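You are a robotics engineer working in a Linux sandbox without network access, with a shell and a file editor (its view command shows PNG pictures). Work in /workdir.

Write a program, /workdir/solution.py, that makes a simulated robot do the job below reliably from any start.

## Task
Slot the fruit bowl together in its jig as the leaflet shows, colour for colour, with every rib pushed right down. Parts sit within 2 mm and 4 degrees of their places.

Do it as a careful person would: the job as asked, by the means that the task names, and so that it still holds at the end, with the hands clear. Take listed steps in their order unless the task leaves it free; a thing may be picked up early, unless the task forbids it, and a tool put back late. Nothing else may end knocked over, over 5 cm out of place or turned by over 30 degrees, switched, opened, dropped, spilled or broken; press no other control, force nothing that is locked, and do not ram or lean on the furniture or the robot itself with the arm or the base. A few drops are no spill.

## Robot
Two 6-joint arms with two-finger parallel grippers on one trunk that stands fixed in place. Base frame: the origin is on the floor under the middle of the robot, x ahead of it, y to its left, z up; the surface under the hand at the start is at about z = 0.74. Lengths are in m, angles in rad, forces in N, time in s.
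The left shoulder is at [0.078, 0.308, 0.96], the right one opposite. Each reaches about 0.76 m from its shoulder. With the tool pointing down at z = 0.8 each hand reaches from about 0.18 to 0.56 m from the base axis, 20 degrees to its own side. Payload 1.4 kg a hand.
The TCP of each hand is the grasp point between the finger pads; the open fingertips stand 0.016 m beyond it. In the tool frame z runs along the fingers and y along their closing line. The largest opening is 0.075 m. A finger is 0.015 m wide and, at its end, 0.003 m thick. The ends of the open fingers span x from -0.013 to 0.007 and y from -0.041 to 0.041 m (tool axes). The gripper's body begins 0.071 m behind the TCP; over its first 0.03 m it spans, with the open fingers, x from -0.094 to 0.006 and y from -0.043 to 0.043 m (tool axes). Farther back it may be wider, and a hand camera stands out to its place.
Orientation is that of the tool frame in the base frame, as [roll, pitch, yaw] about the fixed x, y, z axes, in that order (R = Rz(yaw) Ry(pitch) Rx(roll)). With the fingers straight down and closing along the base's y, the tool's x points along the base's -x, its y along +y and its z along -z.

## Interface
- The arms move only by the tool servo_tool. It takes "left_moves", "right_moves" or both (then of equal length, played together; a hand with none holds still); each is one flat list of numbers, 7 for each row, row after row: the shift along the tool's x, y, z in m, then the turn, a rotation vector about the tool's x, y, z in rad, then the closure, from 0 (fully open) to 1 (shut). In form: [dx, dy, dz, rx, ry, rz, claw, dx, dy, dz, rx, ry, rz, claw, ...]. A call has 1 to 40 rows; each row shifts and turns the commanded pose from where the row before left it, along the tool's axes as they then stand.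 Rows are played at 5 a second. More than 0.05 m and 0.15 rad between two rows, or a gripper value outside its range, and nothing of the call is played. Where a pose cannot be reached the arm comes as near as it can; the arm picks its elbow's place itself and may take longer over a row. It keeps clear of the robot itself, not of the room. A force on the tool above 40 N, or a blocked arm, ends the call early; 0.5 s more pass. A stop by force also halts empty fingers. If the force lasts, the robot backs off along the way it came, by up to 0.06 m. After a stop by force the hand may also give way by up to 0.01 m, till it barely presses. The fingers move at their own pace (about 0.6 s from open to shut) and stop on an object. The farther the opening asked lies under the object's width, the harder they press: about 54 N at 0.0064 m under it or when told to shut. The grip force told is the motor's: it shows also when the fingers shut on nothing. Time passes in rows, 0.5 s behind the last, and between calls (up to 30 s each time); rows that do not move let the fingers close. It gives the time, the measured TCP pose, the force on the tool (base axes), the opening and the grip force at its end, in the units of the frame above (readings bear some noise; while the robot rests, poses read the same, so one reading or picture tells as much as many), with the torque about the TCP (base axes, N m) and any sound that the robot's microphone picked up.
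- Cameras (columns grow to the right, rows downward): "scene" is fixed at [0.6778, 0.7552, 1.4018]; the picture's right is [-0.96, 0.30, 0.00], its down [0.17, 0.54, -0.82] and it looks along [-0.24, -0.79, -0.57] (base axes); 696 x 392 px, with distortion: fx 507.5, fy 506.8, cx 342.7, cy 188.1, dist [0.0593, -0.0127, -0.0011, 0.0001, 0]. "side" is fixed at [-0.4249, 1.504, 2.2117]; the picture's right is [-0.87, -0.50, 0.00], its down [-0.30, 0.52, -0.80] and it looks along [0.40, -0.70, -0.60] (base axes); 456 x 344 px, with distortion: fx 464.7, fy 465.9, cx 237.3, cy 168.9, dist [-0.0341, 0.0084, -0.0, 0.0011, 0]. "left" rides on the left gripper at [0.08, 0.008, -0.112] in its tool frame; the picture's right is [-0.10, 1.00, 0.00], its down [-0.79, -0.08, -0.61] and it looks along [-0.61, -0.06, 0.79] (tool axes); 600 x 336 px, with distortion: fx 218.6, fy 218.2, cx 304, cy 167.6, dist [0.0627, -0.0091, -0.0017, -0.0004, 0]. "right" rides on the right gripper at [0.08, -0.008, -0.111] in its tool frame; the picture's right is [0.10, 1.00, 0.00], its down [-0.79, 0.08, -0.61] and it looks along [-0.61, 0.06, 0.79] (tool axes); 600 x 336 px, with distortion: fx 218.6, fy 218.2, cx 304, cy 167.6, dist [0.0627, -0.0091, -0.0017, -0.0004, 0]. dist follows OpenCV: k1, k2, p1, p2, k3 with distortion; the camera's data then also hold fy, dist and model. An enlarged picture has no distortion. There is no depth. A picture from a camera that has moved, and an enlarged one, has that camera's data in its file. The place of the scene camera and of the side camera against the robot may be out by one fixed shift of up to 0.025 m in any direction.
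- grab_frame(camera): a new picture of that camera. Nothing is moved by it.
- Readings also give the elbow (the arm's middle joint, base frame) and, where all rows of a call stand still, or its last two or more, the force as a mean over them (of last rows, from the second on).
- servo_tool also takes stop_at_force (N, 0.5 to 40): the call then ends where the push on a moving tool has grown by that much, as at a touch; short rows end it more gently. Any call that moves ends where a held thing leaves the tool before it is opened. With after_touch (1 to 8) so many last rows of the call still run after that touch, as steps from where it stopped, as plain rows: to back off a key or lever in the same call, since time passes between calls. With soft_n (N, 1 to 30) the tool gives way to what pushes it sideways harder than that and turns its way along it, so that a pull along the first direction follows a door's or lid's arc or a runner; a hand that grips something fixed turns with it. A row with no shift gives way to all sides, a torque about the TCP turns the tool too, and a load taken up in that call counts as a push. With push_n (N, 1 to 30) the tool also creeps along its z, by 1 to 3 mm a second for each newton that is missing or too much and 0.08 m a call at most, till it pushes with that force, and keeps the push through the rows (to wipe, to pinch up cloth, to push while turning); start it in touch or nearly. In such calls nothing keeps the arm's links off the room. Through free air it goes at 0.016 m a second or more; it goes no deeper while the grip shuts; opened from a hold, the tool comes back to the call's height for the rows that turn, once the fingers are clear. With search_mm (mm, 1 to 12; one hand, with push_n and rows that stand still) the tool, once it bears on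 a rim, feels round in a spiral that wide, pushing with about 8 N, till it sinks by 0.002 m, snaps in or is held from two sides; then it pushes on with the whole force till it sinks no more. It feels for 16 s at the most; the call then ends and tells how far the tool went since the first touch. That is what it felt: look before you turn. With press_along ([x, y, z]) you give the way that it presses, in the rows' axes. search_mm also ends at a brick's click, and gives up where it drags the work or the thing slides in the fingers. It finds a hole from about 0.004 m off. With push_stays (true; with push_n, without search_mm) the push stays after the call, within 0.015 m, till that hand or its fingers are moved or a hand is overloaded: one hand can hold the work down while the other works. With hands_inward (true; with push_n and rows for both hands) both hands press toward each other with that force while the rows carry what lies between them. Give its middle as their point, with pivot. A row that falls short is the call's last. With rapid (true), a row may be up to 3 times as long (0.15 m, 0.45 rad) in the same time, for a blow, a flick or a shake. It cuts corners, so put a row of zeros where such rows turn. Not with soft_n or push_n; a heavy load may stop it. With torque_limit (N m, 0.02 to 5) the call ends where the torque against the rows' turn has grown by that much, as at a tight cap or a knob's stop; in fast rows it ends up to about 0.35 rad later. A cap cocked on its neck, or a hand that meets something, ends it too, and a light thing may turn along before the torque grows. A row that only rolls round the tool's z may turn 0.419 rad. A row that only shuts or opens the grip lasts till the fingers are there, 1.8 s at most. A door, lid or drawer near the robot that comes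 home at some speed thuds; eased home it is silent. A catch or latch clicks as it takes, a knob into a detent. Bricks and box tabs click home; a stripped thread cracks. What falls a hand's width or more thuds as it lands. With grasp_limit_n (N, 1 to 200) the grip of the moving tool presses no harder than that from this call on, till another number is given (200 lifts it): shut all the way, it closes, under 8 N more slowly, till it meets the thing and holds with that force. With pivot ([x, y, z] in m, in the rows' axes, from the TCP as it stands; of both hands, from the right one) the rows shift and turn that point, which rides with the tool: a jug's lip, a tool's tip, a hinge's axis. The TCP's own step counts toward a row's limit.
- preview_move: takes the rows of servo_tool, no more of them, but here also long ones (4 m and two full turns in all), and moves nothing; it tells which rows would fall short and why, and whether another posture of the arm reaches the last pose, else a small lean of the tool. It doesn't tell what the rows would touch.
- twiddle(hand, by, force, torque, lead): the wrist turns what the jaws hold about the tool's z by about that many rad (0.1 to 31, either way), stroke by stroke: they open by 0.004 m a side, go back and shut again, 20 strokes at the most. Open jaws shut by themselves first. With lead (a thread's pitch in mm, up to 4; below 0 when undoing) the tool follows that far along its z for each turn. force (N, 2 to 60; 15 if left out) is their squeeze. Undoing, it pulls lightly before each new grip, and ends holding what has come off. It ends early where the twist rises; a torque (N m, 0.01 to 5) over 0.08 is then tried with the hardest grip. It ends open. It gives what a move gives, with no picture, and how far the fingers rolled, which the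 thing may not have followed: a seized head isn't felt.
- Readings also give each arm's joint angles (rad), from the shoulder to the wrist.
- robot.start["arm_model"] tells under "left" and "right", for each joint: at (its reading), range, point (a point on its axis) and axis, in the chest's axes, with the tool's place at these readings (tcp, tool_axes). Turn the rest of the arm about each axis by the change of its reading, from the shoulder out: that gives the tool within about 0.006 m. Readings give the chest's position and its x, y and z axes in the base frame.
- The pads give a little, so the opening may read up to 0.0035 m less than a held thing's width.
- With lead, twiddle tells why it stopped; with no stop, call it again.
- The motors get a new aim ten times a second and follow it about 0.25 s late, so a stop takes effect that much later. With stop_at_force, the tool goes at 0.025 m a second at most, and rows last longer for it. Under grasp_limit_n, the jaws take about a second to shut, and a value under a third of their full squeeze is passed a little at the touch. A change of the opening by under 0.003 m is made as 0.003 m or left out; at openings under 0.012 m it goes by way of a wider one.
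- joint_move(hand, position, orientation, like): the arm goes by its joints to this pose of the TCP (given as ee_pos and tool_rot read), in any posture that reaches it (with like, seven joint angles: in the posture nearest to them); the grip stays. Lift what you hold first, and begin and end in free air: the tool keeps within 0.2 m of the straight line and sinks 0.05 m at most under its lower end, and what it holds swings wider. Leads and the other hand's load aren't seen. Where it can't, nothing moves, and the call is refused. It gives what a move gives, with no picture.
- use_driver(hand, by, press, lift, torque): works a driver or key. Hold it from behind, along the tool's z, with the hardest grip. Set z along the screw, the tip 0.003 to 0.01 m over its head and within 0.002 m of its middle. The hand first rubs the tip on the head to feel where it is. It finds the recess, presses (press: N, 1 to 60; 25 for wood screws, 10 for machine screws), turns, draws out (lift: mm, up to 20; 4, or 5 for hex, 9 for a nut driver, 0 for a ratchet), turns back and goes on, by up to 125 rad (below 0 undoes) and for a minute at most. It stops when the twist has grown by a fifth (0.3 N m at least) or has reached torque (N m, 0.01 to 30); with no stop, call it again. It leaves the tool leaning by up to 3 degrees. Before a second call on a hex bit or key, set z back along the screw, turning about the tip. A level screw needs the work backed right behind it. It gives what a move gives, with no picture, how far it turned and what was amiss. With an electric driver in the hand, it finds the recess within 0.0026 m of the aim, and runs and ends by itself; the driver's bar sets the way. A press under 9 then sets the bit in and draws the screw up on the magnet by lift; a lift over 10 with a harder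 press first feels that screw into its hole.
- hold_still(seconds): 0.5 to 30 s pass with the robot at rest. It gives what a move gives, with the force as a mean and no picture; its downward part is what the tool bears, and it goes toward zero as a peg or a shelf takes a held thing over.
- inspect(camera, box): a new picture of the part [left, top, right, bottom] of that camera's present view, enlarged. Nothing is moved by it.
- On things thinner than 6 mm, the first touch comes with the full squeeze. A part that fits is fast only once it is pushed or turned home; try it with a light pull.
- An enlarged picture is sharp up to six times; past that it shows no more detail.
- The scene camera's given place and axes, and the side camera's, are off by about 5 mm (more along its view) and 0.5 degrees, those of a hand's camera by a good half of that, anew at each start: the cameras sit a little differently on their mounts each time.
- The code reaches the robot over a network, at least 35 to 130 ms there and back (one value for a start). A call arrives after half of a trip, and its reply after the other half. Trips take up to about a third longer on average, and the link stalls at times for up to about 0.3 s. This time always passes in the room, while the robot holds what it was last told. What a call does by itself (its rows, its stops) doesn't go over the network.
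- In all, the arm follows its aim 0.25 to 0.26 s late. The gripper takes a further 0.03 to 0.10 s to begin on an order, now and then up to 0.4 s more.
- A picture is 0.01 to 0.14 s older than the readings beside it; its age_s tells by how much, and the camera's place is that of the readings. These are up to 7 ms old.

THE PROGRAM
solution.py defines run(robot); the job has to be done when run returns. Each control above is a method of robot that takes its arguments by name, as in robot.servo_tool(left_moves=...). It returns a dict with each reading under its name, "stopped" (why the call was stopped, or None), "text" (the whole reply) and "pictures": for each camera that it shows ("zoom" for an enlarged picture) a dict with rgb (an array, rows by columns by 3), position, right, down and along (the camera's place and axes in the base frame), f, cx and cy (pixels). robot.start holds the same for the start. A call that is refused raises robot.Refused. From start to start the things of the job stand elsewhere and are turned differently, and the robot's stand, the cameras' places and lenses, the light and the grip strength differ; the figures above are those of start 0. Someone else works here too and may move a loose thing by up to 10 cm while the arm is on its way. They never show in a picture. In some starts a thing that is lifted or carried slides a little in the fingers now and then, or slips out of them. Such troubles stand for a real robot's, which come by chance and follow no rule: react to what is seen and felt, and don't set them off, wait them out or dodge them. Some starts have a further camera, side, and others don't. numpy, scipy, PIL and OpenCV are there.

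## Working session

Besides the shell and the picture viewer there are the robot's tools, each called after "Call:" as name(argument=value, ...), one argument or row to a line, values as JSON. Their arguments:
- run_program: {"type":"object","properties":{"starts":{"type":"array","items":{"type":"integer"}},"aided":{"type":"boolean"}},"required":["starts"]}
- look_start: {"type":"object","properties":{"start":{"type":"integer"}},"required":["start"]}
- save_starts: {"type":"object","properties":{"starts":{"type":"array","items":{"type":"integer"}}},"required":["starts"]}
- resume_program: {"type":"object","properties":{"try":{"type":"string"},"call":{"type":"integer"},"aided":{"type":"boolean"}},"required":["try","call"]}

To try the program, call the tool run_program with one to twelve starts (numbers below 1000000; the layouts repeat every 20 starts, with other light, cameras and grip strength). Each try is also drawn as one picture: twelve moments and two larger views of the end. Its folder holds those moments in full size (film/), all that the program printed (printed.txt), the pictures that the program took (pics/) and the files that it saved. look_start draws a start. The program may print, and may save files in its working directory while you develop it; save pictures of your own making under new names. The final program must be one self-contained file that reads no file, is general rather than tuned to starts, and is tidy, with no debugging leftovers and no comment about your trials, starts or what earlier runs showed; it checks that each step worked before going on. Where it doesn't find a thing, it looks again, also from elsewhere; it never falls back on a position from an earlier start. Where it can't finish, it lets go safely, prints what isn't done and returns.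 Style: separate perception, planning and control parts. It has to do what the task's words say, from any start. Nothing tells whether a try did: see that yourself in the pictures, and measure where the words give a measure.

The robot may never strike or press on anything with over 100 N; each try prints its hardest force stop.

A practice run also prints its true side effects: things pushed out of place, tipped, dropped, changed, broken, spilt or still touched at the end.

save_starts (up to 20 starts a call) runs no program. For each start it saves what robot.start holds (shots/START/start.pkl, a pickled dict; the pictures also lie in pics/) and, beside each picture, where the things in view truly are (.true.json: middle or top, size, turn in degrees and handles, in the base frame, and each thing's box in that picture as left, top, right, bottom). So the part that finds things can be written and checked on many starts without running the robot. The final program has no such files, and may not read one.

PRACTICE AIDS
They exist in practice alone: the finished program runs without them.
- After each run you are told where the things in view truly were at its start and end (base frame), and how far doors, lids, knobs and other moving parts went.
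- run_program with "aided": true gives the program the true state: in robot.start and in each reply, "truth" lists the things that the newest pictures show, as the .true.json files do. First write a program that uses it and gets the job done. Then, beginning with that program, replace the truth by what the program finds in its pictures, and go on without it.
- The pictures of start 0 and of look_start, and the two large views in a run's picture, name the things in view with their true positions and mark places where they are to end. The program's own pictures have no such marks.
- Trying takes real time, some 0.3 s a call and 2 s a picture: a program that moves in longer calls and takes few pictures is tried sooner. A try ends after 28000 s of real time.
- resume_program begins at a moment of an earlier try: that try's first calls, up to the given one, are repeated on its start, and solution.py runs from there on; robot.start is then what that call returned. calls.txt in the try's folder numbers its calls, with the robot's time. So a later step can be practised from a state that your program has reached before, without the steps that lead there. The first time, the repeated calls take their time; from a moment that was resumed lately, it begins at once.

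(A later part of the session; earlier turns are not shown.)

```bash
cd /workdir && cat src/e_scene.py
```

```text
class Hand:
    """Where one gripper, its camera and the rib in it are thought to be."""

    def __init__(self, start, side):
        self.side, self.outward = side, 1 if side == "left" else -1
        self.chain = Chain(start, side)
        self.read(start)
        self.camera = start["pictures"][side]
        self.calibration = Calibration(self.chain, inv(self.chain.forward(self.q)) @ camera_pose(self.camera), self.q)
        self.eye, self.body = Body(), Body(modelled=False)
        self.opening = WIDEST
        self.rib = self.grip = None
        self.update()

    def read(self, reply):
        self.reading = reply[f"{self.side}_ee_pos"], reply[f"{self.side}_tool_rot"]
        self.angles = reply[f"{self.side}_joint angles"]
        self.width, self.force = reply[f"{self.side}_width"] / MM, np.array(reply[f"{self.side}_ft_force"])
        tool = frame(self.reading[0], Rotation.from_euler("xyz", self.reading[1]).as_matrix())
        self.q = self.chain.posture(tool, np.array(self.angles)[self.chain.used])

    def update(self):
        """Puts the camera, the gripper and its load where the joints now say."""
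        self.calibration.moved(self.q)
        self.eye.pose = self.calibration.eye()
        self.follow_eye()
        if self.rib:
            self.rib.pose = self.eye.pose @ self.grip

    def follow_eye(self):
        self.body.pose = self.eye.pose @ inv(self.calibration.mount())
        self.body.solids = gripper(max(self.opening, THICKNESS if self.rib else 0)).solids

    def hold(self):
        """The tool's pose in the frame of the rib that it holds."""
        return inv(self.calibration.mount() @ self.grip)


# ======================================================================================
# Perception: keeping track of the scene
# ======================================================================================

SLIDING, STEADY = sigma((3, 1, 3), (0.8, 3, 0.8)), sigma((0.3, 1, 0.3), (0.8, 0.2, 0.8))
SEATED = sigma((0.6, 0.6, 2.5), (1.2, 1, 0.3))


def face_on(rib, views):
    """Those of the views that show the rib's face and not just its edge."""
    eyes = [carry(inv(rib.pose), view.eye.pose[:3, 3]) for view in views]
    return [view for view, eye in zip(views, eyes) if abs(eye[1]) > 0.3 * np.linalg.norm(eye)]


def offset(rib, seat):
    """The step from a seat to the rib, whichever way round that stands."""
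    return gap(seat if seat[:3, 0] @ rib.pose[:3, 0] > 0 else seat @ FLIP, rib.pose)


def is_home(rib, seat):
    error = np.abs(offset(rib, seat))
    return (error < sigma(1.5, (3.6, 1, 1))).all() and error[2] + error[4] * 0.1 < 1.7 * MM


class Scene:
    """What is known of the jig, the racks and the ribs. The jig's place anchors all the rest."""

    def __init__(self, hands):
        self.hands = hands
        self.jig, self.racks, self.ribs, self.seats = None, {}, [], {}

    def things(self, but=None):
        return [body for body in [self.jig, *self.racks.values(), *self.ribs] if body is not but]

    def bodies(self):
        return self.things() + [hand.body for hand in self.hands]

    def orient(self, hand, view):
        """Finds a hand's camera against the things known, even if it is some degrees off; says if that worked."""
        told, known = hand.eye.pose, self.things(hand.rib)
        motions = told @ steps(0, 0, 0, range(-10, 11), range(-10, 11), range(-6, 7, 2)) @ inv(told)
        found = []
        for hand.eye.pose in best_apart(inv(motions) @ told, search(view, self.bodies(), known, motions, 3), 4, 1, 2.5):
            fit = Fit([view], known + [hand.body], [Belief(hand.eye, sigma(20, 4))], (8, 6, 4, 3), hand.follow_eye)
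            found.append((fit.support(*known), hand.eye.pose, fit.covariance_of(hand.eye)))
        support, pose, covariance = max(found, key=lambda entry: entry[0])
        note("orient", hand.side, np.array([entry[0] for entry in found]), gap(told, pose) / U6)
        if support > 0.62:
            hand.calibration.learn(pose, covariance)
        hand.update()
        return support > 0.62

    def fit(self, hands, views, loose, loaded):
        beliefs = [Belief(body, spread) for body, spread in loose]
        for hand in hands:
            doubt = np.maximum(2 * hand.calibration.doubt(), sigma(1.5, 0.4))
            beliefs.append(Belief(hand.eye, sigma(5, 1.2) if loaded and hand.rib else doubt))
            if hand.rib:
                spread = SLIDING if face_on(hand.rib, views) else STEADY
                beliefs.append(Belief(hand.rib, spread, hand.eye, frame(fingertip(hand.hold()))))
        return Fit(views, self.bodies(), beliefs, (10, 6, 4, 3), lambda: [hand.follow_eye() for hand in hands])

    def fix(self, hands, views, loose=(), loaded=False):
        """Fixes these hands' cameras, a held rib and the loose (body, doubt) pairs in their views.

        Gives the fit, or None if the pictures don't show what is expected. A `loaded` hand is
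        bent by what it presses on, so nothing is learnt of its joints.
        """
        keep("before", self)
        holder = next((hand for hand in hands if hand.rib), None)
        rib = holder and holder.rib
        fit = self.fit(hands, views, loose, loaded)
        lost = [(hand, view) for hand, view in zip(hands, views) if fit.support(*self.things(rib), eye=hand.eye) < 0.4]
        sides = face_on(rib, views) if rib else []
        if lost or any(fit.support(rib, eye=view.eye) < 0.55 for view in sides):
            if not all(self.orient(hand, view) for hand, view in lost):
                return None
            if sides:
                pinch = frame(fingertip(holder.hold()))
                slides = steps(range(-36, 37, 3), 0, range(-21, 16, 3), 0, range(-24, 25, 2), 0)
                if hunt(sides, self.bodies(), rib, rib.pose @ pinch @ slides @ inv(pinch), SLIDING, margin=0.08) < 0.3:
                    return None
                note(" slid", gap(holder.eye.pose @ holder.grip, rib.pose) / U6)
                holder.grip = inv(holder.eye.pose) @ rib.pose
            for hand in hands:
                hand.update()
            fit = self.fit(hands, views, loose, loaded)
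        keep("after", self, views, fit)
        for hand in hands:
            note(" eye", hand.side, gap(hand.calibration.eye(), hand.eye.pose) / U6, "sup %.2f" % fit.support(*self.things(rib), eye=hand.eye))
            if hand.rib:
                note(" grip", gap(hand.eye.pose @ hand.grip, rib.pose) / U6, "sup", np.array([fit.support(rib, eye=a.eye) for a in hands]), "doubt", fit.doubt(rib) / U6)
                hand.grip = inv(hand.eye.pose) @ rib.pose
            if not (loaded and hand.rib):
                hand.calibration.learn(hand.eye.pose, fit.covariance_of(hand.eye))
                hand.update()
        return fit

    def add_rack(self, view, middle):
        """Looks for a rack not yet found, with its ribs, near this point of the table."""
        found = [find_rack(view, middle, kind, self.bodies()) + (kind,) for kind in KINDS]
        support, rack, ribs, kind = max(found, key=lambda entry: entry[0])
        if support > 0.55 and kind not in self.racks:
            self.racks[kind] = rack
            self.ribs += ribs

    def strays(self, views):
        """Checks the ribs that were set in; gives for each that isn't home how well its pose is borne out."""
        for rib, seat in self.seats.items():
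            rib.pose = seat
        fit = self.fix(self.hands, views, [(rib, SEATED) for rib in self.seats])
        if fit is None:
            return None
        strays = {}
        for rib, seat in self.seats.items():
            support = fit.support(rib)
            if support < 0.5:
                lifts = steps(0, 0, range(0, 46, 3), 0, np.arange(-9, 10, 1.5), 0)
                support = hunt(views, self.bodies(), rib, seat @ lifts, SEATED, margin=0.12)
            if support < 0.3 or not is_home(rib, seat):
                strays[rib] = support
                note("STRAY", rib.pattern.name, offset(rib, seat) / U6, "%.2f" % support)
        note("CHECK", list(self.seats)[-1].pattern.name, offset(list(self.seats)[-1], list(self.seats.values())[-1]) / U6, "sup", np.array([fit.support(rib) for rib in self.seats]).round(2) * 100, "z", np.array([offset(*e)[2] for e in self.seats.items()]) / MM)
        return strays
```

```bash
cd /workdir && cat src/f_plan.py
```

```text
# ======================================================================================
# Planning: room and reach
# ======================================================================================

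AMPLE = 30 * MM


def tool_pose(position, heading, tilt):
    """The fingers point down, swung by `tilt` toward `heading`; the camera is behind them."""
    return frame(position, turn(Z * heading) @ turn(-Y * tilt) @ np.diag([-1.0, 1.0, -1.0]))


def corners(solids):
    return np.concatenate([solid.corners for solid in solids])


def nearby(points, pose, distance):
    return points[np.linalg.norm(points - pose[:3, 3], axis=1) < distance]


def clearance(solids, pose, points):
    """The least distance (m) between convex solids at this pose and the points, or AMPLE if that is less."""
    extent, local = corners(solids), carry(inv(pose), points)
    local = local[((local > extent.min(0) - AMPLE) & (local < extent.max(0) + AMPLE)).all(1)]
    return min([AMPLE] + [solid.distance(local) for solid in solids])


def room(solids, pose, points):
    """The clearance from the points and from the table."""
    return min(carry(pose, corners(solids))[:, 2].min() - TABLE_HEIGHT, clearance(solids, pose, points))


def crowding(distance, least=1.5 * MM):
    return np.inf if distance < least else (max(0, 10 - distance / MM) / 3.5) ** 2


def strain(arm, tools):
    """How awkward these tool poses are for an arm: 0 if easy, infinite if out of reach."""
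    q, miss = arm.calibration.posture(tools, arm.chain.rest)
    margin = np.minimum(q - arm.chain.low, arm.chain.high - q)
    cost = ((np.maximum(0, 0.25 - margin) / 0.15) ** 2).sum(-1)
    cost = cost + (np.maximum(0, 1.05 - q[..., 2]) / 0.2) ** 2 + (np.maximum(0, 0.85 - q[..., 2]) / 0.1) ** 2
    return np.where(miss < 0.5 * MM, cost, np.inf)


def ranked(costs):
    """The indices of the finite costs, the lowest first."""
    return np.argsort(costs)[:np.isfinite(costs).sum()]


def rest_pose(arm):
    return tool_pose((0.28, 0.36 * arm.outward, TABLE_HEIGHT + 0.24), -30 * arm.outward * DEG, 12 * DEG)


def gaze(arm, target, heading, elevation, distance):
    """The tool pose whose camera sees the target from so far off, in the half of its picture free of fingers."""
    tool = tool_pose((0, 0, 0), heading, 70 * DEG - elevation)
    sight = turn(Z * heading) @ (np.cos(elevation), 0, -np.sin(elevation))
    tool[:3, 3] = target - distance * sight - (tool @ arm.calibration.told_mount)[:3, 3]
    return tool


def vantage(arm, target, points, inward, elevation, distance, normal=None):
    """An easy pose, clear of the points, from which the camera sees the target about as wished (degrees, mm).

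    A face with the given normal is not to be seen edge-on.
    """
    tools, costs = [], []
    for aside, up, back in itertools.product(range(-50, 51, 10), (-6, 0, 8, 16), (-40, 0, 40, 80)):
        heading = (aside - inward * arm.outward) * DEG
        tools.append(gaze(arm, target, heading, (elevation + up) * DEG, (distance + back) * MM))
        costs.append((aside / 20) ** 2 + (up / 10) ** 2 + (back / (50 if back > 0 else 25)) ** 2)
    tools = np.array(tools)
    costs = costs + strain(arm, tools)
    if normal is not None:
        sights = (tools @ arm.calibration.told_mount)[:, :3, 3] - target
        costs += (np.maximum(0, 0.45 - np.abs(sights @ normal) / np.linalg.norm(sights, axis=1)) / 0.1) ** 2
    return next((tools[k] for k in ranked(costs) if room(gripper(WIDEST).solids, tools[k], points) >= AMPLE), None)


def travel_room(arm, tool, points):
    """The room round the hand and the rib in it, if it were at this pose."""
    space = room(arm.body.solids, tool, points)
    return min(space, room([arm.rib.pattern.hull], tool @ inv(arm.hold()), points)) if arm.rib else space


def ways(arm, goal, points):
    """Gives rows of postures that lead up, across and down to the goal; low and roomy ones first."""
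    calibration, start, wanted = arm.calibration, arm.body.pose, 20 * MM
    middles = [None] + [calibration.posture(raised(rest_pose(arm), 0.04) @ spin(Z, twist * DEG))[0] for twist in (0, -50, 50)]

    def leg(end, height):
        """The postures from an end upward, as far as it is in reach, and how much of the end's room they keep."""
        q, miss = calibration.posture(np.array([end] + line(end, raised(end, max(0, height - end[2, 3])), 12)))
        q = q[:max(1, np.argmax(np.r_[miss, 1] > 6 * MM))]
        spaces = [travel_room(arm, tool, points) for tool in calibration.tool(q)]
        return q, min(spaces) / min(spaces[0], wanted) if spaces[0] > 2 * MM else 1.0

    tight = []
    for middle, height in itertools.product(middles, min(start[2, 3], goal[2, 3]) + np.arange(0, 200, 20) * MM):
        if middle is None or height > max(start[2, 3], goal[2, 3]) + 40 * MM:
            (up, kept_up), (down, kept_down) = leg(start, height), leg(goal, height)
            stops = [up[-1], down[-1]] if middle is None else [up[-1], middle, down[-1]]
            across = np.concatenate([np.linspace(a, b, 2 + int(np.abs(b - a).max() / 0.04)) for a, b in zip(stops, stops[1:])])
            share = min(kept_up, kept_down, *(travel_room(arm, tool, points) / wanted for tool in calibration.tool(across)))
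            way = np.r_[up, across, down[::-1]]
            if share > 0.85:
                note("way", arm.side, round(share, 2), round(height, 3), middle is not None)
                yield way
            elif share > 0.25:
                tight.append((share, way))
    for share, way in sorted(tight, key=lambda entry: -entry[0]):
        note("way tight", arm.side, round(share, 2))
        yield way


def correction(jacobian, error, tolerance):
    """The joint turns that best remove an error, leaving alone joints whose friction would do more harm than good."""
    J, error = jacobian / tolerance[:, None], error / tolerance
    harm = (J ** 2).sum(0) * (np.array([1.6, 4, 3, 2, 2, 2]) * 1e-3) ** 2
    best = np.inf, None
    for chosen in map(np.array, itertools.product((0, 1), repeat=6)):
        K = J * chosen
        turns = np.linalg.solve(K.T @ K + np.eye(6) / 0.2 ** 2, K.T @ error)
        cost = ((error - K @ turns) ** 2).sum() + harm @ chosen
        if cost < best[0] and chosen.any():
            best = cost, turns
    return best[1]


# ======================================================================================
# Planning: holds on a rib (tool poses in the rib's frame) and its route to the seat
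# ======================================================================================

# How much wider (mm) than the rib the fingers stand to pick it up, to hand it over and to let it go in the bowl.
PICK_PLAY, HANDOVER_PLAY, RELEASE_PLAY = 14, 24, 8


def span(pattern, hold):
    """How wide (mm) the rib is between the fingers."""
    x = fingertip(hold)[0] / MM
    return THICKNESS if by_faces(hold) else round(pattern.top(x) - pattern.bottom(x))


def backed(hold, distance):
    """The pose, so far off, from which the open fingers slide onto a hold."""
    return raised(hold, distance) if by_faces(hold) and hold[2, 2] < -0.4 else hold @ shift(z=-distance)


def pinch(x, z, tilt):
    """The hold by the faces with the fingertips at this place (mm) that heads along the rib's x."""
    return tool_pose((x * MM, 0, z * MM), 0, tilt * DEG) @ shift(z=-FINGERTIP * MM)


@functools.cache
def pinches(pattern):
    """The holds from above, by which a rib can be set in, and their costs."""
    holds, costs = [], []
    for tilt, x, bite in itertools.product(range(0, 61, 5), np.arange(-110.5, 52, 8.5), (10, 14, 20)):
        hold = pinch(x, pattern.top(x) - bite, tilt)
        space = clearance(gripper(THICKNESS + HANDOVER_PLAY).housing, hold, pattern.solid.points)
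        on_slot = pattern.kind == "long" and np.abs(pattern.crossings - x).min() < 6 and bite < 20
        if abs(x) < pattern.half_length - 20 and space > 4 * MM and not on_slot:
            holds.append(hold)
            costs.append(crowding(space) + ((20 - bite) / 8) ** 2 + ((tilt - 25) / 22) ** 2)
    return np.array(holds), np.array(costs)


@functools.cache
def rescue_holds(pattern):
    """Holds for a rib that has fallen, by its faces from any side or by its edges, and their costs."""
    holds, costs = [], []
    for x in np.r_[pattern.crossings[0] - PITCH, pattern.crossings] + PITCH / 2:
        top, bottom = pattern.top(x), pattern.bottom(x)
        if abs(x) > pattern.half_length - 15:
            continue
        for tilt, part in itertools.product(range(0, 360, 10), (0.3, 0.5, 0.7)):
            holds.append(pinch(x, bottom + part * (top - bottom), tilt))
            costs.append((x / 80) ** 2 + 2 * (part != 0.5))
        slope = np.arctan((pattern.top(x + 1) - top + pattern.bottom(x + 1) - bottom) / 2)
        if abs(slope) < 12 * DEG:
            middle = shift(x * MM, 0, (top + bottom) / 2 * MM) @ spin(Y, -slope) @ spin(X, 90 * DEG)
            for heading, tilt, beyond in itertools.product((0, np.pi), range(-20, 51, 10), (0, 7)):
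                depth = THICKNESS / 2 + beyond - 6.5 * abs(np.sin(tilt * DEG))
                holds.append(middle @ tool_pose((0, 0, -depth * MM), heading, tilt * DEG) @ shift(z=-FINGERTIP * MM))
                costs.append((x / 45) ** 2 + (tilt / 30) ** 2 + 2 * (beyond == 0))
    spaces = [clearance(gripper(WIDEST).housing, hold, pattern.solid.points) for hold in holds]
    return np.array(holds), np.add(costs, [crowding(space, 6 * MM) for space in spaces])


def leaning(seat, height, lean):
    """A rib's pose so high over its seat, leaning as far toward `lean` as the combs allow there."""
    engaged = max(0.1, COMB_HEIGHT - COMB_FLOOR - CHAMFER - height / MM)
    most = 0.9 * (SLOT - THICKNESS) / engaged
    pivot = shift(z=COMB_FLOOR * MM)
    return raised(seat, height) @ pivot @ spin(X, np.clip(lean, -most, most)) @ inv(pivot)


def way_in(pattern, seat, lean, low, rocking):
    """The rib's poses from the mouth of its slots down to the height `low`, rocking lengthwise if need be."""
    gate = pattern.entry_heights()[1]
    catch = pattern.blunt_height() or (gate if rocking else -np.inf)
    heights = np.r_[np.arange(gate + 2 * MM, low, -1.5 * MM), low]
    return [leaning(seat, height, lean) @ shift(x=1.5 * MM * (-1) ** k * (-6 * MM < height - catch < 5 * MM))
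            for k, height in enumerate(heights)]


def release_height(pattern, tool, points):
    """How high over this pose the fingers stop, so as to keep clear of the points with the rib well in its slots."""
    most = 0.42 * pattern.entry_heights()[1]
    solids = gripper(THICKNESS + RELEASE_PLAY).solids
    return next((h for h in np.arange(0, most, MM) if room(solids, raised(tool, h), points) > 0.5 * MM), most)


def passing(holds):
    """Roughly the cost of a handover from each of these holds (rows) to each, the hands facing each other."""
    ahead = carry(holds, corners(gripper(THICKNESS + HANDOVER_PLAY).solids))[..., 0].max(1)
    apart = -np.add.outer(ahead, ahead) / MM
    cost = Route.HANDOVER + (np.maximum(0, 45 - apart) / 15) ** 2 + (fingertip(holds)[:, :1] / (120 * MM)) ** 2
    return np.where(apart > 20, cost, np.inf)


@functools.cache
def attitudes():
    """Ways in which a rib may be held out, and how much each departs from upright."""
    angles = np.array(list(itertools.product(range(-180, 180, 15), (-50, -25, 0, 25, 50), range(0, 360, 10))))
    poses = np.tile(np.eye(4), (len(angles), 1, 1))
    poses[:, :3, :3] = Rotation.from_euler("xyz", angles, degrees=True).as_matrix()
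    return poses, (angles[:, 0] / 90) ** 2 + (angles[:, 1] / 20) ** 2


def unease(arm, hold):
    """For each of the attitudes, a first guess at how badly it suits an arm with this hold."""
    easy = tool_pose((0, 0, 0), -75 * arm.outward * DEG, 25 * DEG)
    turned = easy[:3, :3].T @ attitudes()[0][:, :3, :3] @ hold[:3, :3]
    return 5 * (1 - turned[:, 2, 2]) + 2 * (1 - turned[:, 1, 1])


class Route:
    """The best ways for a rib to get to its seat, from where it is or from a hold, by handovers if need be."""

    HANDOVER, RESCUE = 3.5, 20

    def __init__(self, arms, pattern, seat, jig, points):
        self.arms, self.pattern, self.points = arms, pattern, points
        self.holds, self.costs = pinches(pattern)
        self.near = nearby(points, seat, 0.2)
        self.spots = jig.pose[:3, 3] + np.array(list(itertools.product((-120, -80, -40), (-80, -40, 0, 40, 80), (105, 160)))) * MM
        self.spot_costs = (((self.spots - jig.pose[:3, 3]) / MM - (-70, 0, 105)) ** 2 / (80 ** 2, 100 ** 2, 50 ** 2)).sum(1)
        # A long rib may lean as it enters the combs, which spares the arm some reach.
        leans = np.array((0, -4, 4, -8, 8, -12, 12) if pattern.kind == "long" else (0,)) * DEG
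        self.entries = [(pose, lean) for pose in (seat, seat @ FLIP) for lean in leans]
        self.passing = passing(self.holds)
        own = {arm: self.setting(arm, self.holds).min(0) + self.costs for arm in arms}
        self.onward = {arm: np.minimum(own[arm], self.costs + (self.passing + own[arm.partner]).min(1)) for arm in arms}

    def setting(self, arm, holds, least=1.5 * MM):
        """The cost of setting the rib in by each entry (rows) with each hold."""
        gate, solids = self.pattern.entry_heights()[1], gripper(THICKNESS + RELEASE_PLAY).solids
        table = np.array([strain(arm, leaning(seat, gate, lean) @ holds) + 0.55 * abs(lean) / DEG for seat, lean in self.entries])
        lifts = (0, 4) if self.pattern.kind == "long" else (4, 8, 11)
        for k in ranked(table.min(0)):
            row = table[:, k].argmin()
            tool = self.entries[row][0] @ holds[k]
            cost = min(crowding(room(solids, raised(tool, lift * MM), self.near), least) + (lift / 7) ** 2 for lift in lifts)
            table[:, k] = np.where(np.arange(len(table)) == row, table[row, k] + cost, np.inf)
        return table + (fingertip(holds)[:, 0] / (45 * MM)) ** 2

    def picks(self, rib):
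        """The best few (arm, rib pose, hold) to pick the rib up with, each with an arm or a side of its own."""
        near, (odd_holds, odd_costs) = nearby(self.points, rib.pose, 0.3), rescue_holds(self.pattern)
        holds, found = np.r_[self.holds, odd_holds], []
        for arm, pose in itertools.product(self.arms, (rib.pose, rib.pose @ FLIP)):
            onward = np.minimum(self.onward[arm], (self.passing + self.onward[arm.partner]).min(1))
            costs = np.r_[self.costs + np.minimum(onward, 2 * self.RESCUE), odd_costs + self.RESCUE]
            costs[(pose @ holds)[:, 2, 2] > -0.45] = np.inf
            usable = ranked(costs)
            if len(usable):
                costs[usable] += strain(arm, pose @ holds[usable])
            best, choice = np.inf, None
            for k in ranked(costs):
                if costs[k] >= best:
                    break
                solids = gripper(span(self.pattern, holds[k]) + PICK_PLAY).solids
                cost = costs[k] + crowding(min(room(solids, pose @ backed(holds[k], back * MM), near) for back in (3, 20, 45)))
                if cost < best and np.isfinite(strain(arm, pose @ backed(holds[k], 45 * MM))):
                    best, choice = cost, (arm, pose, holds[k])
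            if choice:
                found.append((best, choice))
        note("pick costs", np.array(sorted(entry[0] for entry in found)))
        return [choice for _, choice in sorted(found, key=lambda entry: entry[0])]

    def meeting(self, giver, given, taken):
        """The cost and the pose of the best place in free air to hand the rib over from one hold to another."""
        taker, (poses, costs) = giver.partner, attitudes()
        costs = costs + unease(giver, given) + unease(taker, taken)
        chosen = np.argsort(costs)[:24]
        places = np.concatenate([frame(spot) @ poses[chosen] for spot in self.spots])
        costs = np.add.outer(self.spot_costs, costs[chosen] - costs.min()).ravel()
        wrists = [(places @ hold @ shift(z=-0.2))[:, 1, 3] for hold in (given, taken)]
        costs[(wrists[0] - wrists[1]) * giver.outward < 0.17] = np.inf
        for arm, hold, back in itertools.product((giver, taker), (given, taken), (0, 45 * MM)):
            usable = ranked(costs)
            if (arm is giver) == (hold is given) and len(usable):
                costs[usable] += strain(arm, places[usable] @ backed(hold, back))
        for k in ranked(costs):
            parts = [([self.pattern.hull], places[k])] + [(gripper(WIDEST).solids, places[k] @ hold) for hold in (given, taken)]
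            if all(room(solids, pose, self.points) > 22 * MM for solids, pose in parts):
                return costs[k], places[k]
        return np.inf, None

    def handover(self, giver, given):
        """The cost of the best handover from this hold on, its place and the other hand's hold."""
        taker, holds = giver.partner, np.r_[self.holds, FLIP @ self.holds]
        costs = self.HANDOVER + np.tile(self.onward[taker], 2)
        giving = Body(gripper(min(WIDEST, span(self.pattern, given) + HANDOVER_PLAY)).solids)
        before, after = giving.points(given), giving.points(backed(given, 40 * MM))
        solids, guesses = gripper(THICKNESS + HANDOVER_PLAY).solids, np.zeros(len(holds))
        attitude_costs = attitudes()[1] + unease(giver, given)
        for k in ranked(costs):
            space = min(clearance(solids, holds[k], np.r_[before, after]), clearance(solids, backed(holds[k], 45 * MM), before))
            costs[k] += ((AMPLE - space) / (6 * MM)) ** 2 if space > 15 * MM else np.inf
            guesses[k] = (attitude_costs + unease(taker, holds[k])).min()
        best = np.inf, np.inf, None, None
        for k in ranked(costs + guesses)[:40:4]:
            if costs[k] + guesses[k] < best[0] - 1:
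                effort, place = self.meeting(giver, given, holds[k])
                best = min(best, (costs[k] + guesses[k] + effort, costs[k], place, holds[k]), key=lambda entry: entry[0])
        note("handover %.1f %.1f" % best[:2])
        return best[1:]

    def next_step(self, arm, hold):
        """What to do with the rib in this hold: ("set in", seat, lean), ("hand over", place, hold) or None."""
        direct = self.setting(arm, hold[None], least=-MM)[:, 0] if by_faces(hold) else np.array([np.inf])
        note("next step %.1f" % direct.min(), arm.side, fingertip(hold) / MM)
        if not direct.min() < self.HANDOVER + self.onward[arm.partner].min() + 2:
            cost, place, taken = self.handover(arm, hold)
            if cost + 2 < direct.min():
                return "hand over", place, taken
        return ("set in", *self.entries[direct.argmin()]) if np.isfinite(direct.min()) else None


def pressing_pose(arms, rib, points):
    """The best (arm, tool pose) to touch the rib's higher half with shut fingertips; None if there is no way."""
    best, choice = np.inf, None
    for arm, pose in itertools.product(arms, (rib.pose, rib.pose @ FLIP)):
        wish = np.clip(pose[2, 0] / (0.5 * DEG), -1, 1) * 70
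        places = [(x, tilt) for x in np.arange(-102, 103, 17) for tilt in range(0, 51, 10)
                  if np.abs(rib.pattern.crossings - x).min() > 6 and abs(x) < rib.pattern.half_length - 10]
        tools = pose @ np.array([pinch(x, rib.pattern.top(x), tilt) for x, tilt in places])
        costs = strain(arm, tools) + [((x - wish) / 30) ** 2 + (tilt / 25) ** 2 for x, tilt in places]
        for tool, cost in zip(tools, costs):
            if cost < best and room(gripper(0).solids, raised(tool, 8 * MM), np.r_[points, rib.points()]) > 2 * MM:
                best, choice = cost, (arm, tool)
    return choice


def resting_place(arm, points):
    """A tool pose that has the held rib lying as flat as it can on a free part of the table; None if there is none."""
    hull, solids = arm.rib.pattern.hull, arm.body.solids
    spots = itertools.product(np.arange(0.36, 0.62, 0.04), np.arange(-0.3, 0.61, 0.06) * arm.outward, [0])
    poses = attitudes()[0][(attitudes()[0][:, 2, 0] ** 2 < 0.01) & ((attitudes()[0] @ arm.hold())[:, 2, 2] < -0.75)][::3]
    lowest = np.minimum(carry(poses, hull.corners)[..., 2].min(1), carry(poses @ arm.hold(), corners(solids))[..., 2].min(1))
    poses = np.array([raised(pose, TABLE_HEIGHT - low) for pose, low in zip(poses, lowest)])
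    places = np.concatenate([frame(spot) @ poses for spot in spots])
    tools = places @ arm.hold()
    costs = strain(arm, tools) + 5 * (1 - np.abs(places[:, 2, 1])) + np.linalg.norm(tools[:, :3, 3] - arm.body.pose[:3, 3], axis=1)
    return next((tools[k] for k in ranked(costs)
                 if min(clearance([hull], places[k], points), clearance(solids, tools[k], points)) > 25 * MM), None)
```

```bash
cd /workdir && cat src/g_control.py src/h_job.py
```

```text
# ======================================================================================
# Control: one arm
# ======================================================================================

class Trouble(Exception):
    """A step did not work."""


class Arm(Hand):
    """Moves one hand to true poses, making up for the friction in its soft joints."""

    LAG = np.array([4.5, 15, 9, 7, 9, 7]) * 1e-3

    def __init__(self, robot, side):
        super().__init__(robot.start, side)
        self.robot = robot
        self.lag = np.array([-self.LAG, self.LAG])
        self.take_aim()

    def take_aim(self):
        """Makes the commanded pose a known one: the pose that the hand has."""
        self.aim = self.q
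        with contextlib.suppress(self.robot.Refused):
            self.read(self.robot.joint_move(hand=self.side, position=list(self.reading[0]),
                                            orientation=list(self.reading[1]), like=list(self.angles)))
        self.update()

    def rows(self, poses):
        return np.c_[gap(poses[:-1], poses[1:]), np.full(len(poses) - 1, 1 - self.opening / WIDEST)]

    def can_follow(self, postures):
        """Asks the robot whether the arm would get through these postures without meeting itself or the other."""
        some = postures[np.linspace(0, len(postures) - 1, min(len(postures), 36)).astype(int)]
        rows = self.rows(self.chain.forward(np.r_[[self.aim], some]))
        try:
            return "fall short" not in self.robot.preview_move(**{f"{self.side}_moves": rows.ravel().tolist()})["text"]
        except self.robot.Refused:
            return False

    def play(self, aims):
        """Commands these postures, one a row."""
        poses = [self.chain.forward(self.aim)]
        for pose in self.chain.forward(np.array(aims)):
            poses += line(poses[-1], pose, 45, 8)
        rows = self.rows(np.array(poses))
        for part in np.array_split(rows, (len(rows) + 39) // 40):
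            reply = self.robot.servo_tool(**{f"{self.side}_moves": part.ravel().tolist()})
            fault = reply["stopped"] or ("out of reach" in reply["text"] and "the pose is out of reach")
            if fault:
                break
        self.aim = aims[-1]
        for arm in (self, self.partner):
            arm.read(reply)
            arm.update()
            if fault:
                arm.take_aim()
        keep("play", self, reply)
        for arm in (self, self.partner):
            if arm.rib and arm.width < THICKNESS / 2:
                rib, arm.rib = arm.rib, None
                raise Trouble(f"the {rib.pattern.name} slipped out of the {arm.side} hand")
        if fault:
            raise Trouble(f"the {self.side} arm's move ended early ({fault})")

    def set_opening(self, opening):
        self.opening = min(opening, WIDEST)
        self.play([self.aim] * 2)

    def let_go(self, play):
        self.rib = None
        self.set_opening(round(self.width + 0.7) + play)

    def follow(self, postures, speed=25, free=True):
        """Goes through these postures, gently at both ends, at up to `speed` mm a row."""
        path = np.r_[[self.q], postures]
        poses = self.chain.forward(path)
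        length = np.r_[0, np.cumsum(np.linalg.norm(gap(poses[:-1], poses[1:]) * (1, 1, 1, 0.2, 0.2, 0.2), axis=1))]
        pace = np.linspace(0, 1, int(1.5 * length[-1] / (speed * MM)) + 3)
        stations = length[-1] * pace ** 2 * (3 - 2 * pace)
        path = np.transpose([np.interp(stations, length, angles) for angles in path.T])
        lead, swing = np.clip(self.aim - self.q, *self.lag), self.lag[1] - self.lag[0]
        stroke, aims = np.zeros(6), []
        for before, q in zip(path, path[1:]):
            lead = np.clip(lead + swing * (q - before) / 0.002, *self.lag)
            stroke = np.clip(stroke + (q - before) / 0.004, -1, 1)
            aims.append(q + lead)
            self.calibration.moved(before)
        self.play(aims)
        if free:
            self.learn_lag(np.where(np.abs(stroke) == 1, stroke, 0))

    def move(self, tools, speed=25, free=True):
        """Goes through these true tool poses."""
        self.follow(self.calibration.posture(np.array(tools))[0], speed, free)

    def move_straight(self, tool, speed=12, free=True):
        self.move(line(self.body.pose, tool, 5), speed, free)

    def rise(self, height):
        self.move_straight(raised(self.body.pose, height), 15, free=False)

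    def learn_lag(self, sense):
        for joint in np.flatnonzero(sense):
            way = int(sense[joint] > 0)
            seen = np.clip(sense[joint] * (self.aim - self.q)[joint], 0, 2.2 * self.LAG[joint])
            self.lag[way, joint] += 0.3 * (sense[joint] * seen - self.lag[way, joint])

    def settle(self, goal, tolerance, tries):
        """Brings the held rib, or else the tool, toward a pose close by, till it is within the tolerance."""
        attached = inv(self.hold()) if self.rib else np.eye(4)
        for _ in range(tries):
            error = gap(self.body.pose @ attached, goal)
            note("  settle", self.side, error / U6)
            if (np.abs(error) < tolerance).all():
                return
            turns = correction(self.chain.jacobian(self.q, attached)[1], error, tolerance)
            sense = np.where(np.abs(turns) > 4e-4, np.sign(turns), 0)
            play = self.calibration.play + sense * self.calibration.BACKLASH
            lead = np.clip(sense * (self.aim - self.q), np.abs(self.lag[(sense > 0).astype(int), range(6)]), 3 * self.LAG)
            aim = np.where(sense == 0, (self.q + self.lag.mean(0) + self.aim) / 2, self.q + turns + play + sense * lead)
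            self.play([(aim + self.aim) / 2, aim])

    def view(self, focus=None):
        """A picture of the hand's camera, enlarged round the points `focus` if they are given."""
        if focus is None:
            picture = self.robot.grab_frame(camera=self.side)["pictures"][self.side]
        else:
            size = np.array(self.camera["rgb"].shape[1::-1])
            seen = carry(inv(self.eye.pose), focus)
            pixels = seen[:, :2] / np.maximum(seen[:, 2:], NEAR) * self.camera["f"] + (self.camera["cx"], self.camera["cy"])
            extent = size * np.clip(((pixels.max(0) - pixels.min(0) + 16) / size).max(), 0.25, 0.9)
            low = np.clip((pixels.max(0) + pixels.min(0) - extent) / 2, 0, size - extent)
            box = np.r_[low, low + extent].round().astype(int).tolist()
            picture = self.robot.inspect(camera=self.side, box=box)["pictures"]["zoom"]
        self.q = self.chain.posture(camera_pose(picture) @ inv(self.calibration.told_mount), self.q)
        self.update()
        return View(picture, self.eye, picture["f"] / self.camera["f"])


# ======================================================================================
# Control: the job
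# ======================================================================================

class Job:
    # Where a hand looks at the jig from: heading inward and elevation (degrees), distance (mm).
    WATCH, STAND_BACK = (52, 36, 350), (65, 42, 470)

    def __init__(self, robot):
        self.robot = robot
        self.arms = [Arm(robot, "left"), Arm(robot, "right")]
        self.scene = Scene(self.arms)

    # ---- moving about and looking ----

    def obstacles(self, arm):
        return cloud(self.scene.things(arm.rib) + [partner(self.arms, arm).body])

    def travel(self, arm, goal):
        way = None if goal is None else way_between(arm, goal, self.obstacles(arm))
        if way is None:
            raise Trouble(f"the {arm.side} hand has no free way")
        arm.move(way)

    def face(self, arm, viewpoint, target=None):
        """Takes an empty hand to where its camera sees the target, or else the jig."""
        arm.opening = WIDEST
        target = self.scene.jig.pose[:3, 3] if target is None else target
        self.travel(arm, vantage(arm, target, self.obstacles(arm), *viewpoint))

    def look(self, arms, loose=(), focus=None, loaded=False):
        """Takes pictures with these hands and brings the scene up to date; gives the views."""
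        views = [arm.view(None if arm.rib else focus) for arm in arms]
        if self.scene.fix(arms, views, loose, loaded) is None:
            raise Trouble("the pictures don't show what was expected")
        return views

    def bowl_focus(self, *extra):
        combs = np.concatenate([comb.corners for comb in self.scene.jig.solids[1:]])
        return np.concatenate([carry(self.scene.jig.pose, combs), *extra])

    # ---- the survey ----

    def jig_sightings(self):
        """Gives the jig as one camera after another shows it, with the hands moved about in between."""
        for spot, inward in ((None, 0), ((0.18, 0.48, 1.0), 0), ((0.28, 0.27, 1.0), 40)):
            for arm in self.arms if spot else []:
                position = np.multiply(spot, (1, arm.outward, 1))
                arm.move(line(arm.body.pose, tool_pose(position, -inward * arm.outward * DEG, inward / 3 * DEG)))
            for camera in [name for name in ("scene", "side") if name in self.robot.start["pictures"]]:
                picture = self.robot.grab_frame(camera=camera)["pictures"][camera]
                yield find_jig(View(picture, Body(pose=camera_pose(picture))), sigma(12, 0.6))
            for arm in self.arms if inward else []:
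                yield find_jig(arm.view(), sigma(10, 3))

    def calibrate(self, arm):
        """Looks at the jig from several sides; says if it was seen where it is thought to be."""
        seen = 0
        for viewpoint in ((55, 55, 420), (75, 45, 380), (45, 38, 400)):
            self.face(arm, viewpoint)
            seen += self.scene.orient(arm, arm.view())
        return seen >= 2

    def survey(self):
        scene = self.scene
        for scene.jig in filter(None, self.jig_sightings()):
            if all(self.calibrate(arm) for arm in self.arms):
                break
        else:
            raise Trouble("the jig was not found")
        for (aside, inward), arm in itertools.product(((250, 0), (280, 20), (190, -15), (380, 0)), self.arms):
            if len(scene.racks) < len(KINDS):
                target = scene.jig.pose[:3, 3] + np.array([-15, aside * arm.outward, 0]) * MM
                with contextlib.suppress(Trouble):
                    self.face(arm, (inward, 55, 380), target)
                    scene.add_rack(*self.look([arm]), target)
        if len(scene.racks) < len(KINDS):
            raise Trouble("the racks of ribs were not found")
        for arm in self.arms:
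            self.face(arm, (25, 45, 400), scene.jig.pose[:3, 3] + Y * arm.outward * 90 * MM)
        self.look(self.arms, [(rack, flat(1.5, 0.3)) for rack in scene.racks.values()]
                  + [(rib, sigma((3, 1, 0.2), (1.5, 0.2, 0.4))) for rib in scene.ribs])

    # ---- handling a rib ----

    def close_in(self, arm, rib, hold, lookers):
        """Lowers the open fingers over the rib to the hold and shuts them on it."""
        for height in (24 * MM, 0):
            goal = raised(rib.pose @ hold, height)
            arm.move_straight(goal)
            arm.settle(goal, sigma((1.5, 1.2, 1.5), 1.2), 4)
            self.look(lookers)
        hold = inv(rib.pose) @ arm.body.pose
        note("grasp", arm.side, gap(goal, arm.body.pose) / U6)
        arm.set_opening(0)
        note("width", arm.width)
        if not THICKNESS / 2 < arm.width < THICKNESS + 2:
            raise Trouble(f"the {arm.side} hand missed the {rib.pattern.name}")
        if hold[0, 0] > 0:
            rib.pose, hold = rib.pose @ FLIP, FLIP @ hold
        hold = tool_pose(hold[:3, 3] * (1, 0, 1), 0, np.arctan2(hold[0, 2], -hold[2, 2]))
        partner(self.arms, arm).rib = None
        arm.rib, arm.grip = rib, inv(hold @ arm.calibration.mount())
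        arm.update()

    def pick_up(self, rib, route):
        choice = route.pick(rib)
        if choice is None:
            raise Trouble(f"the {rib.pattern.name} can't be taken hold of")
        arm, rib.pose, hold = choice
        note("PICK", rib.pattern.name, arm.side, fingertip(hold) / MM)
        self.face(partner(self.arms, arm), self.STAND_BACK)
        arm.opening = PICK_OPENING
        self.travel(arm, raised(rib.pose @ hold, 45 * MM))
        expected, doubt = rib.pose, sigma((1, 1, 0.3), (2, 0.3, 0.7))
        views = self.look([arm], [(rib, doubt)])
        support = hunt(views, self.scene.bodies(), rib, rib.pose @ steps(range(-100, 101, 4), 0, 0, 0, 0, 0), doubt, 1, 0.15)
        if support < 0.3 or np.linalg.norm(gap(expected, rib.pose)[:3]) > 8 * MM:
            raise Trouble(f"the {rib.pattern.name} is not where it was")
        self.close_in(arm, rib, hold, [arm])
        arm.rise(30 * MM)
        return arm

    def hand_over(self, giver, taker, hold):
        rib, place = giver.rib, meeting_place(giver, taker, hold, self.scene.jig)
        note("HAND OVER", taker.side, fingertip(hold) / MM)
        if place is None:
            raise Trouble("the hands can't meet")
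        self.face(taker, self.STAND_BACK)
        self.travel(giver, place @ FLIP @ giver.hold())
        self.face(taker, (40, 30, 330), rib.pose[:3, 3] + Y * taker.outward * 20 * MM - Z * 20 * MM)
        self.look(self.arms)
        taker.opening = HANDOVER_OPENING
        self.travel(taker, raised(rib.pose @ FLIP @ hold, 45 * MM))
        self.look(self.arms)
        self.close_in(taker, rib, FLIP @ hold, self.arms)
        giver.set_opening(HANDOVER_OPENING)
        giver.rise(40 * MM)
        self.face(giver, self.STAND_BACK)

    def align(self, arm, goal, focus):
        """Brings the held rib to a pose close by, as both cameras show it."""
        tolerance = sigma((0.7, 0.6, 2.5), (1.2, 0.8, 0.3))
        for _ in range(4):
            self.look(self.arms, focus=focus)
            error = gap(arm.rib.pose, goal)
            note(" align", error / U6)
            if (np.abs(error) < 1.3 * tolerance).all():
                return
            arm.settle(goal, tolerance, 3)

    def set_in(self, arm, seat, lean):
        """Lowers the held rib into its slots and lets go once it is seen to be in."""
        rib, points = arm.rib, cloud(self.scene.things(arm.rib))
        first, gate = rib.pattern.entry_heights()
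        focus = self.bowl_focus(rib.points(seat), rib.points(raised(seat, first)))
        note("SET IN lean", lean / DEG, arm.calibration.posture(leaning(seat, gate, lean) @ arm.hold())[0] * 100)
        self.travel(arm, leaning(seat, first + 25 * MM, lean) @ arm.hold())
        self.face(partner(self.arms, arm), self.WATCH)
        self.look(self.arms, focus=focus)
        for attempt in range(4):
            for height in (first + 4 * MM, gate + 4 * MM)[attempt % 2:]:
                arm.move_straight(leaning(seat, height, lean) @ arm.hold(), 8, free=attempt == 0)
                self.align(arm, leaning(seat, height, lean), focus)
            low = max(release_height(seat @ arm.hold(), points), 3 * MM if lean else 0)
            if low > 0.55 * gate:
                raise Trouble(f"the fingers are in the way of the {rib.pattern.name}")
            way = way_in(rib.pattern, seat, lean, low, rocking=attempt > 0)
            arm.move([pose @ arm.hold() for pose in way], 2 if attempt or rib.pattern.blunt_height() else 4, free=False)
            self.look(self.arms, focus=focus, loaded=True)
            error = gap(seat, rib.pose)
            note("down", attempt, "low", round(low / MM), error / U6, "F", arm.force)
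            if error[2] + 0.05 * abs(error[4]) < 0.6 * gate:
                arm.rib = None
                arm.play([(arm.aim + arm.q) / 2])
                arm.set_opening(RELEASE_OPENING)
                arm.rise(35 * MM)
                return
        raise Trouble(f"the {rib.pattern.name} does not go into its slots")

    def bring(self, rib, seat):
        """Takes the rib from where it is, in a hand or not, to its seat."""
        route = Route(self.arms, rib.pattern, seat, cloud(self.scene.things(rib)))
        arm = next((arm for arm in self.arms if arm.rib), None) or self.pick_up(rib, route)
        for _ in range(3):
            entry, hold = route.next_step(arm)
            if entry:
                self.set_in(arm, *entry)
                self.scene.seats[rib] = entry[0]
                return
            if hold is None:
                break
            self.hand_over(arm, partner(self.arms, arm), hold)
            arm = partner(self.arms, arm)
        raise Trouble(f"no hold on the {rib.pattern.name} reaches its seat")

    def press(self, rib):
        """Pushes a rib that stands proud down with shut fingertips."""
        choice = pressing_pose(self.arms, rib, cloud(self.scene.things(rib)))
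        if choice is None:
            raise Trouble(f"the {rib.pattern.name} can't be pressed")
        arm, tool = choice
        touch = carry(inv(rib.pose), fingertip(tool))
        depth = min(fingertip(tool)[2] - self.scene.seats[rib][2, 3] - touch[2], 15 * MM) + 12 * MM
        note("PRESS", rib.pattern.name, arm.side, touch / MM, depth / MM)
        self.face(partner(self.arms, arm), self.STAND_BACK)
        arm.opening = 0
        self.travel(arm, raised(tool, 30 * MM))
        arm.move_straight(raised(tool, 8 * MM))
        for _ in range(2):
            self.look([arm])
            arm.settle(raised(tool, 8 * MM), sigma((2, 0.8, 2), 1.5), 3)
        arm.move_straight(raised(tool, -depth), 3, free=False)
        arm.move_straight(raised(tool, 30 * MM), 8, free=False)
        self.face(partner(self.arms, arm), self.WATCH)

    def check_bowl(self):
        """Sees that the ribs set in so far are right down, pressing if need be; gives those that aren't."""
        for presses_left in (2, 1, 0):
            focus = self.bowl_focus(*(rib.points(seat) for rib, seat in self.scene.seats.items()))
            strays = self.scene.strays([arm.view(focus) for arm in self.arms])
            if strays is None:
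                raise Trouble("the bowl is not seen")
            proud = [rib for rib, support in strays.items()
                     if support > 0.3 and offset(rib, self.scene.seats[rib])[2] < 0.9 * rib.pattern.entry_heights()[1]]
            if not proud or not presses_left:
                return list(strays)
            self.press(proud[0])

    # ---- when something goes wrong ----

    def get_clear(self):
        """Lifts both hands off whatever they are at; an empty one first opens a little."""
        for arm in sorted(self.arms, key=lambda arm: arm.rib is not None):
            with contextlib.suppress(Trouble):
                if not arm.rib and arm.opening < RELEASE_OPENING:
                    arm.set_opening(RELEASE_OPENING)
                if travel_room(arm, arm.body.pose, cloud(self.scene.things())) < 20 * MM or arm.rib:
                    arm.rise(np.clip(TABLE_HEIGHT + 170 * MM - arm.body.pose[2, 3], 10 * MM, 70 * MM))
                if not arm.rib:
                    self.face(arm, self.STAND_BACK)

    def find_again(self, rib):
        for arm in self.arms:
            for viewpoint in ((20, 55, 380), (60, 45, 380)):
                self.face(arm, viewpoint, (rib.pose[:3, 3] * (1, 1, 0) + Z * TABLE_HEIGHT + self.scene.jig.pose[:3, 3]) / 2)
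                self.look([arm])
        raise RuntimeError("lost")

    def fit_rib(self, pattern, seat):
        scene = self.scene
        rib = next(rib for rib in scene.ribs if rib.pattern is pattern and rib not in scene.seats)
        for _ in range(5):
            keep("mark", scene)
            try:
                if rib not in scene.seats:
                    self.bring(rib, seat)
                if rib not in self.check_bowl():
                    return
                del scene.seats[rib]
                raise Trouble(f"the {pattern.name} is not right down")
            except Trouble as trouble:
                print(f"Trying again: {trouble}.")
                note("TROUBLE", trouble)
                self.get_clear()
                if rib not in scene.seats and not any(arm.rib for arm in self.arms):
                    self.find_again(rib)
        raise Trouble(f"the {pattern.name} could not be fitted")

    def assemble(self):
        self.survey()
        for pattern in PATTERNS:
            for seat in pattern.seats():
                self.fit_rib(pattern, self.scene.jig.pose @ seat)
        for arm in self.arms:
            self.face(arm, self.WATCH)
        print("strays:", [rib.pattern.name for rib in self.check_bowl()])
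        for arm in self.arms:
            self.face(arm, self.STAND_BACK)


def run(robot):
    Job(robot).assemble()
```

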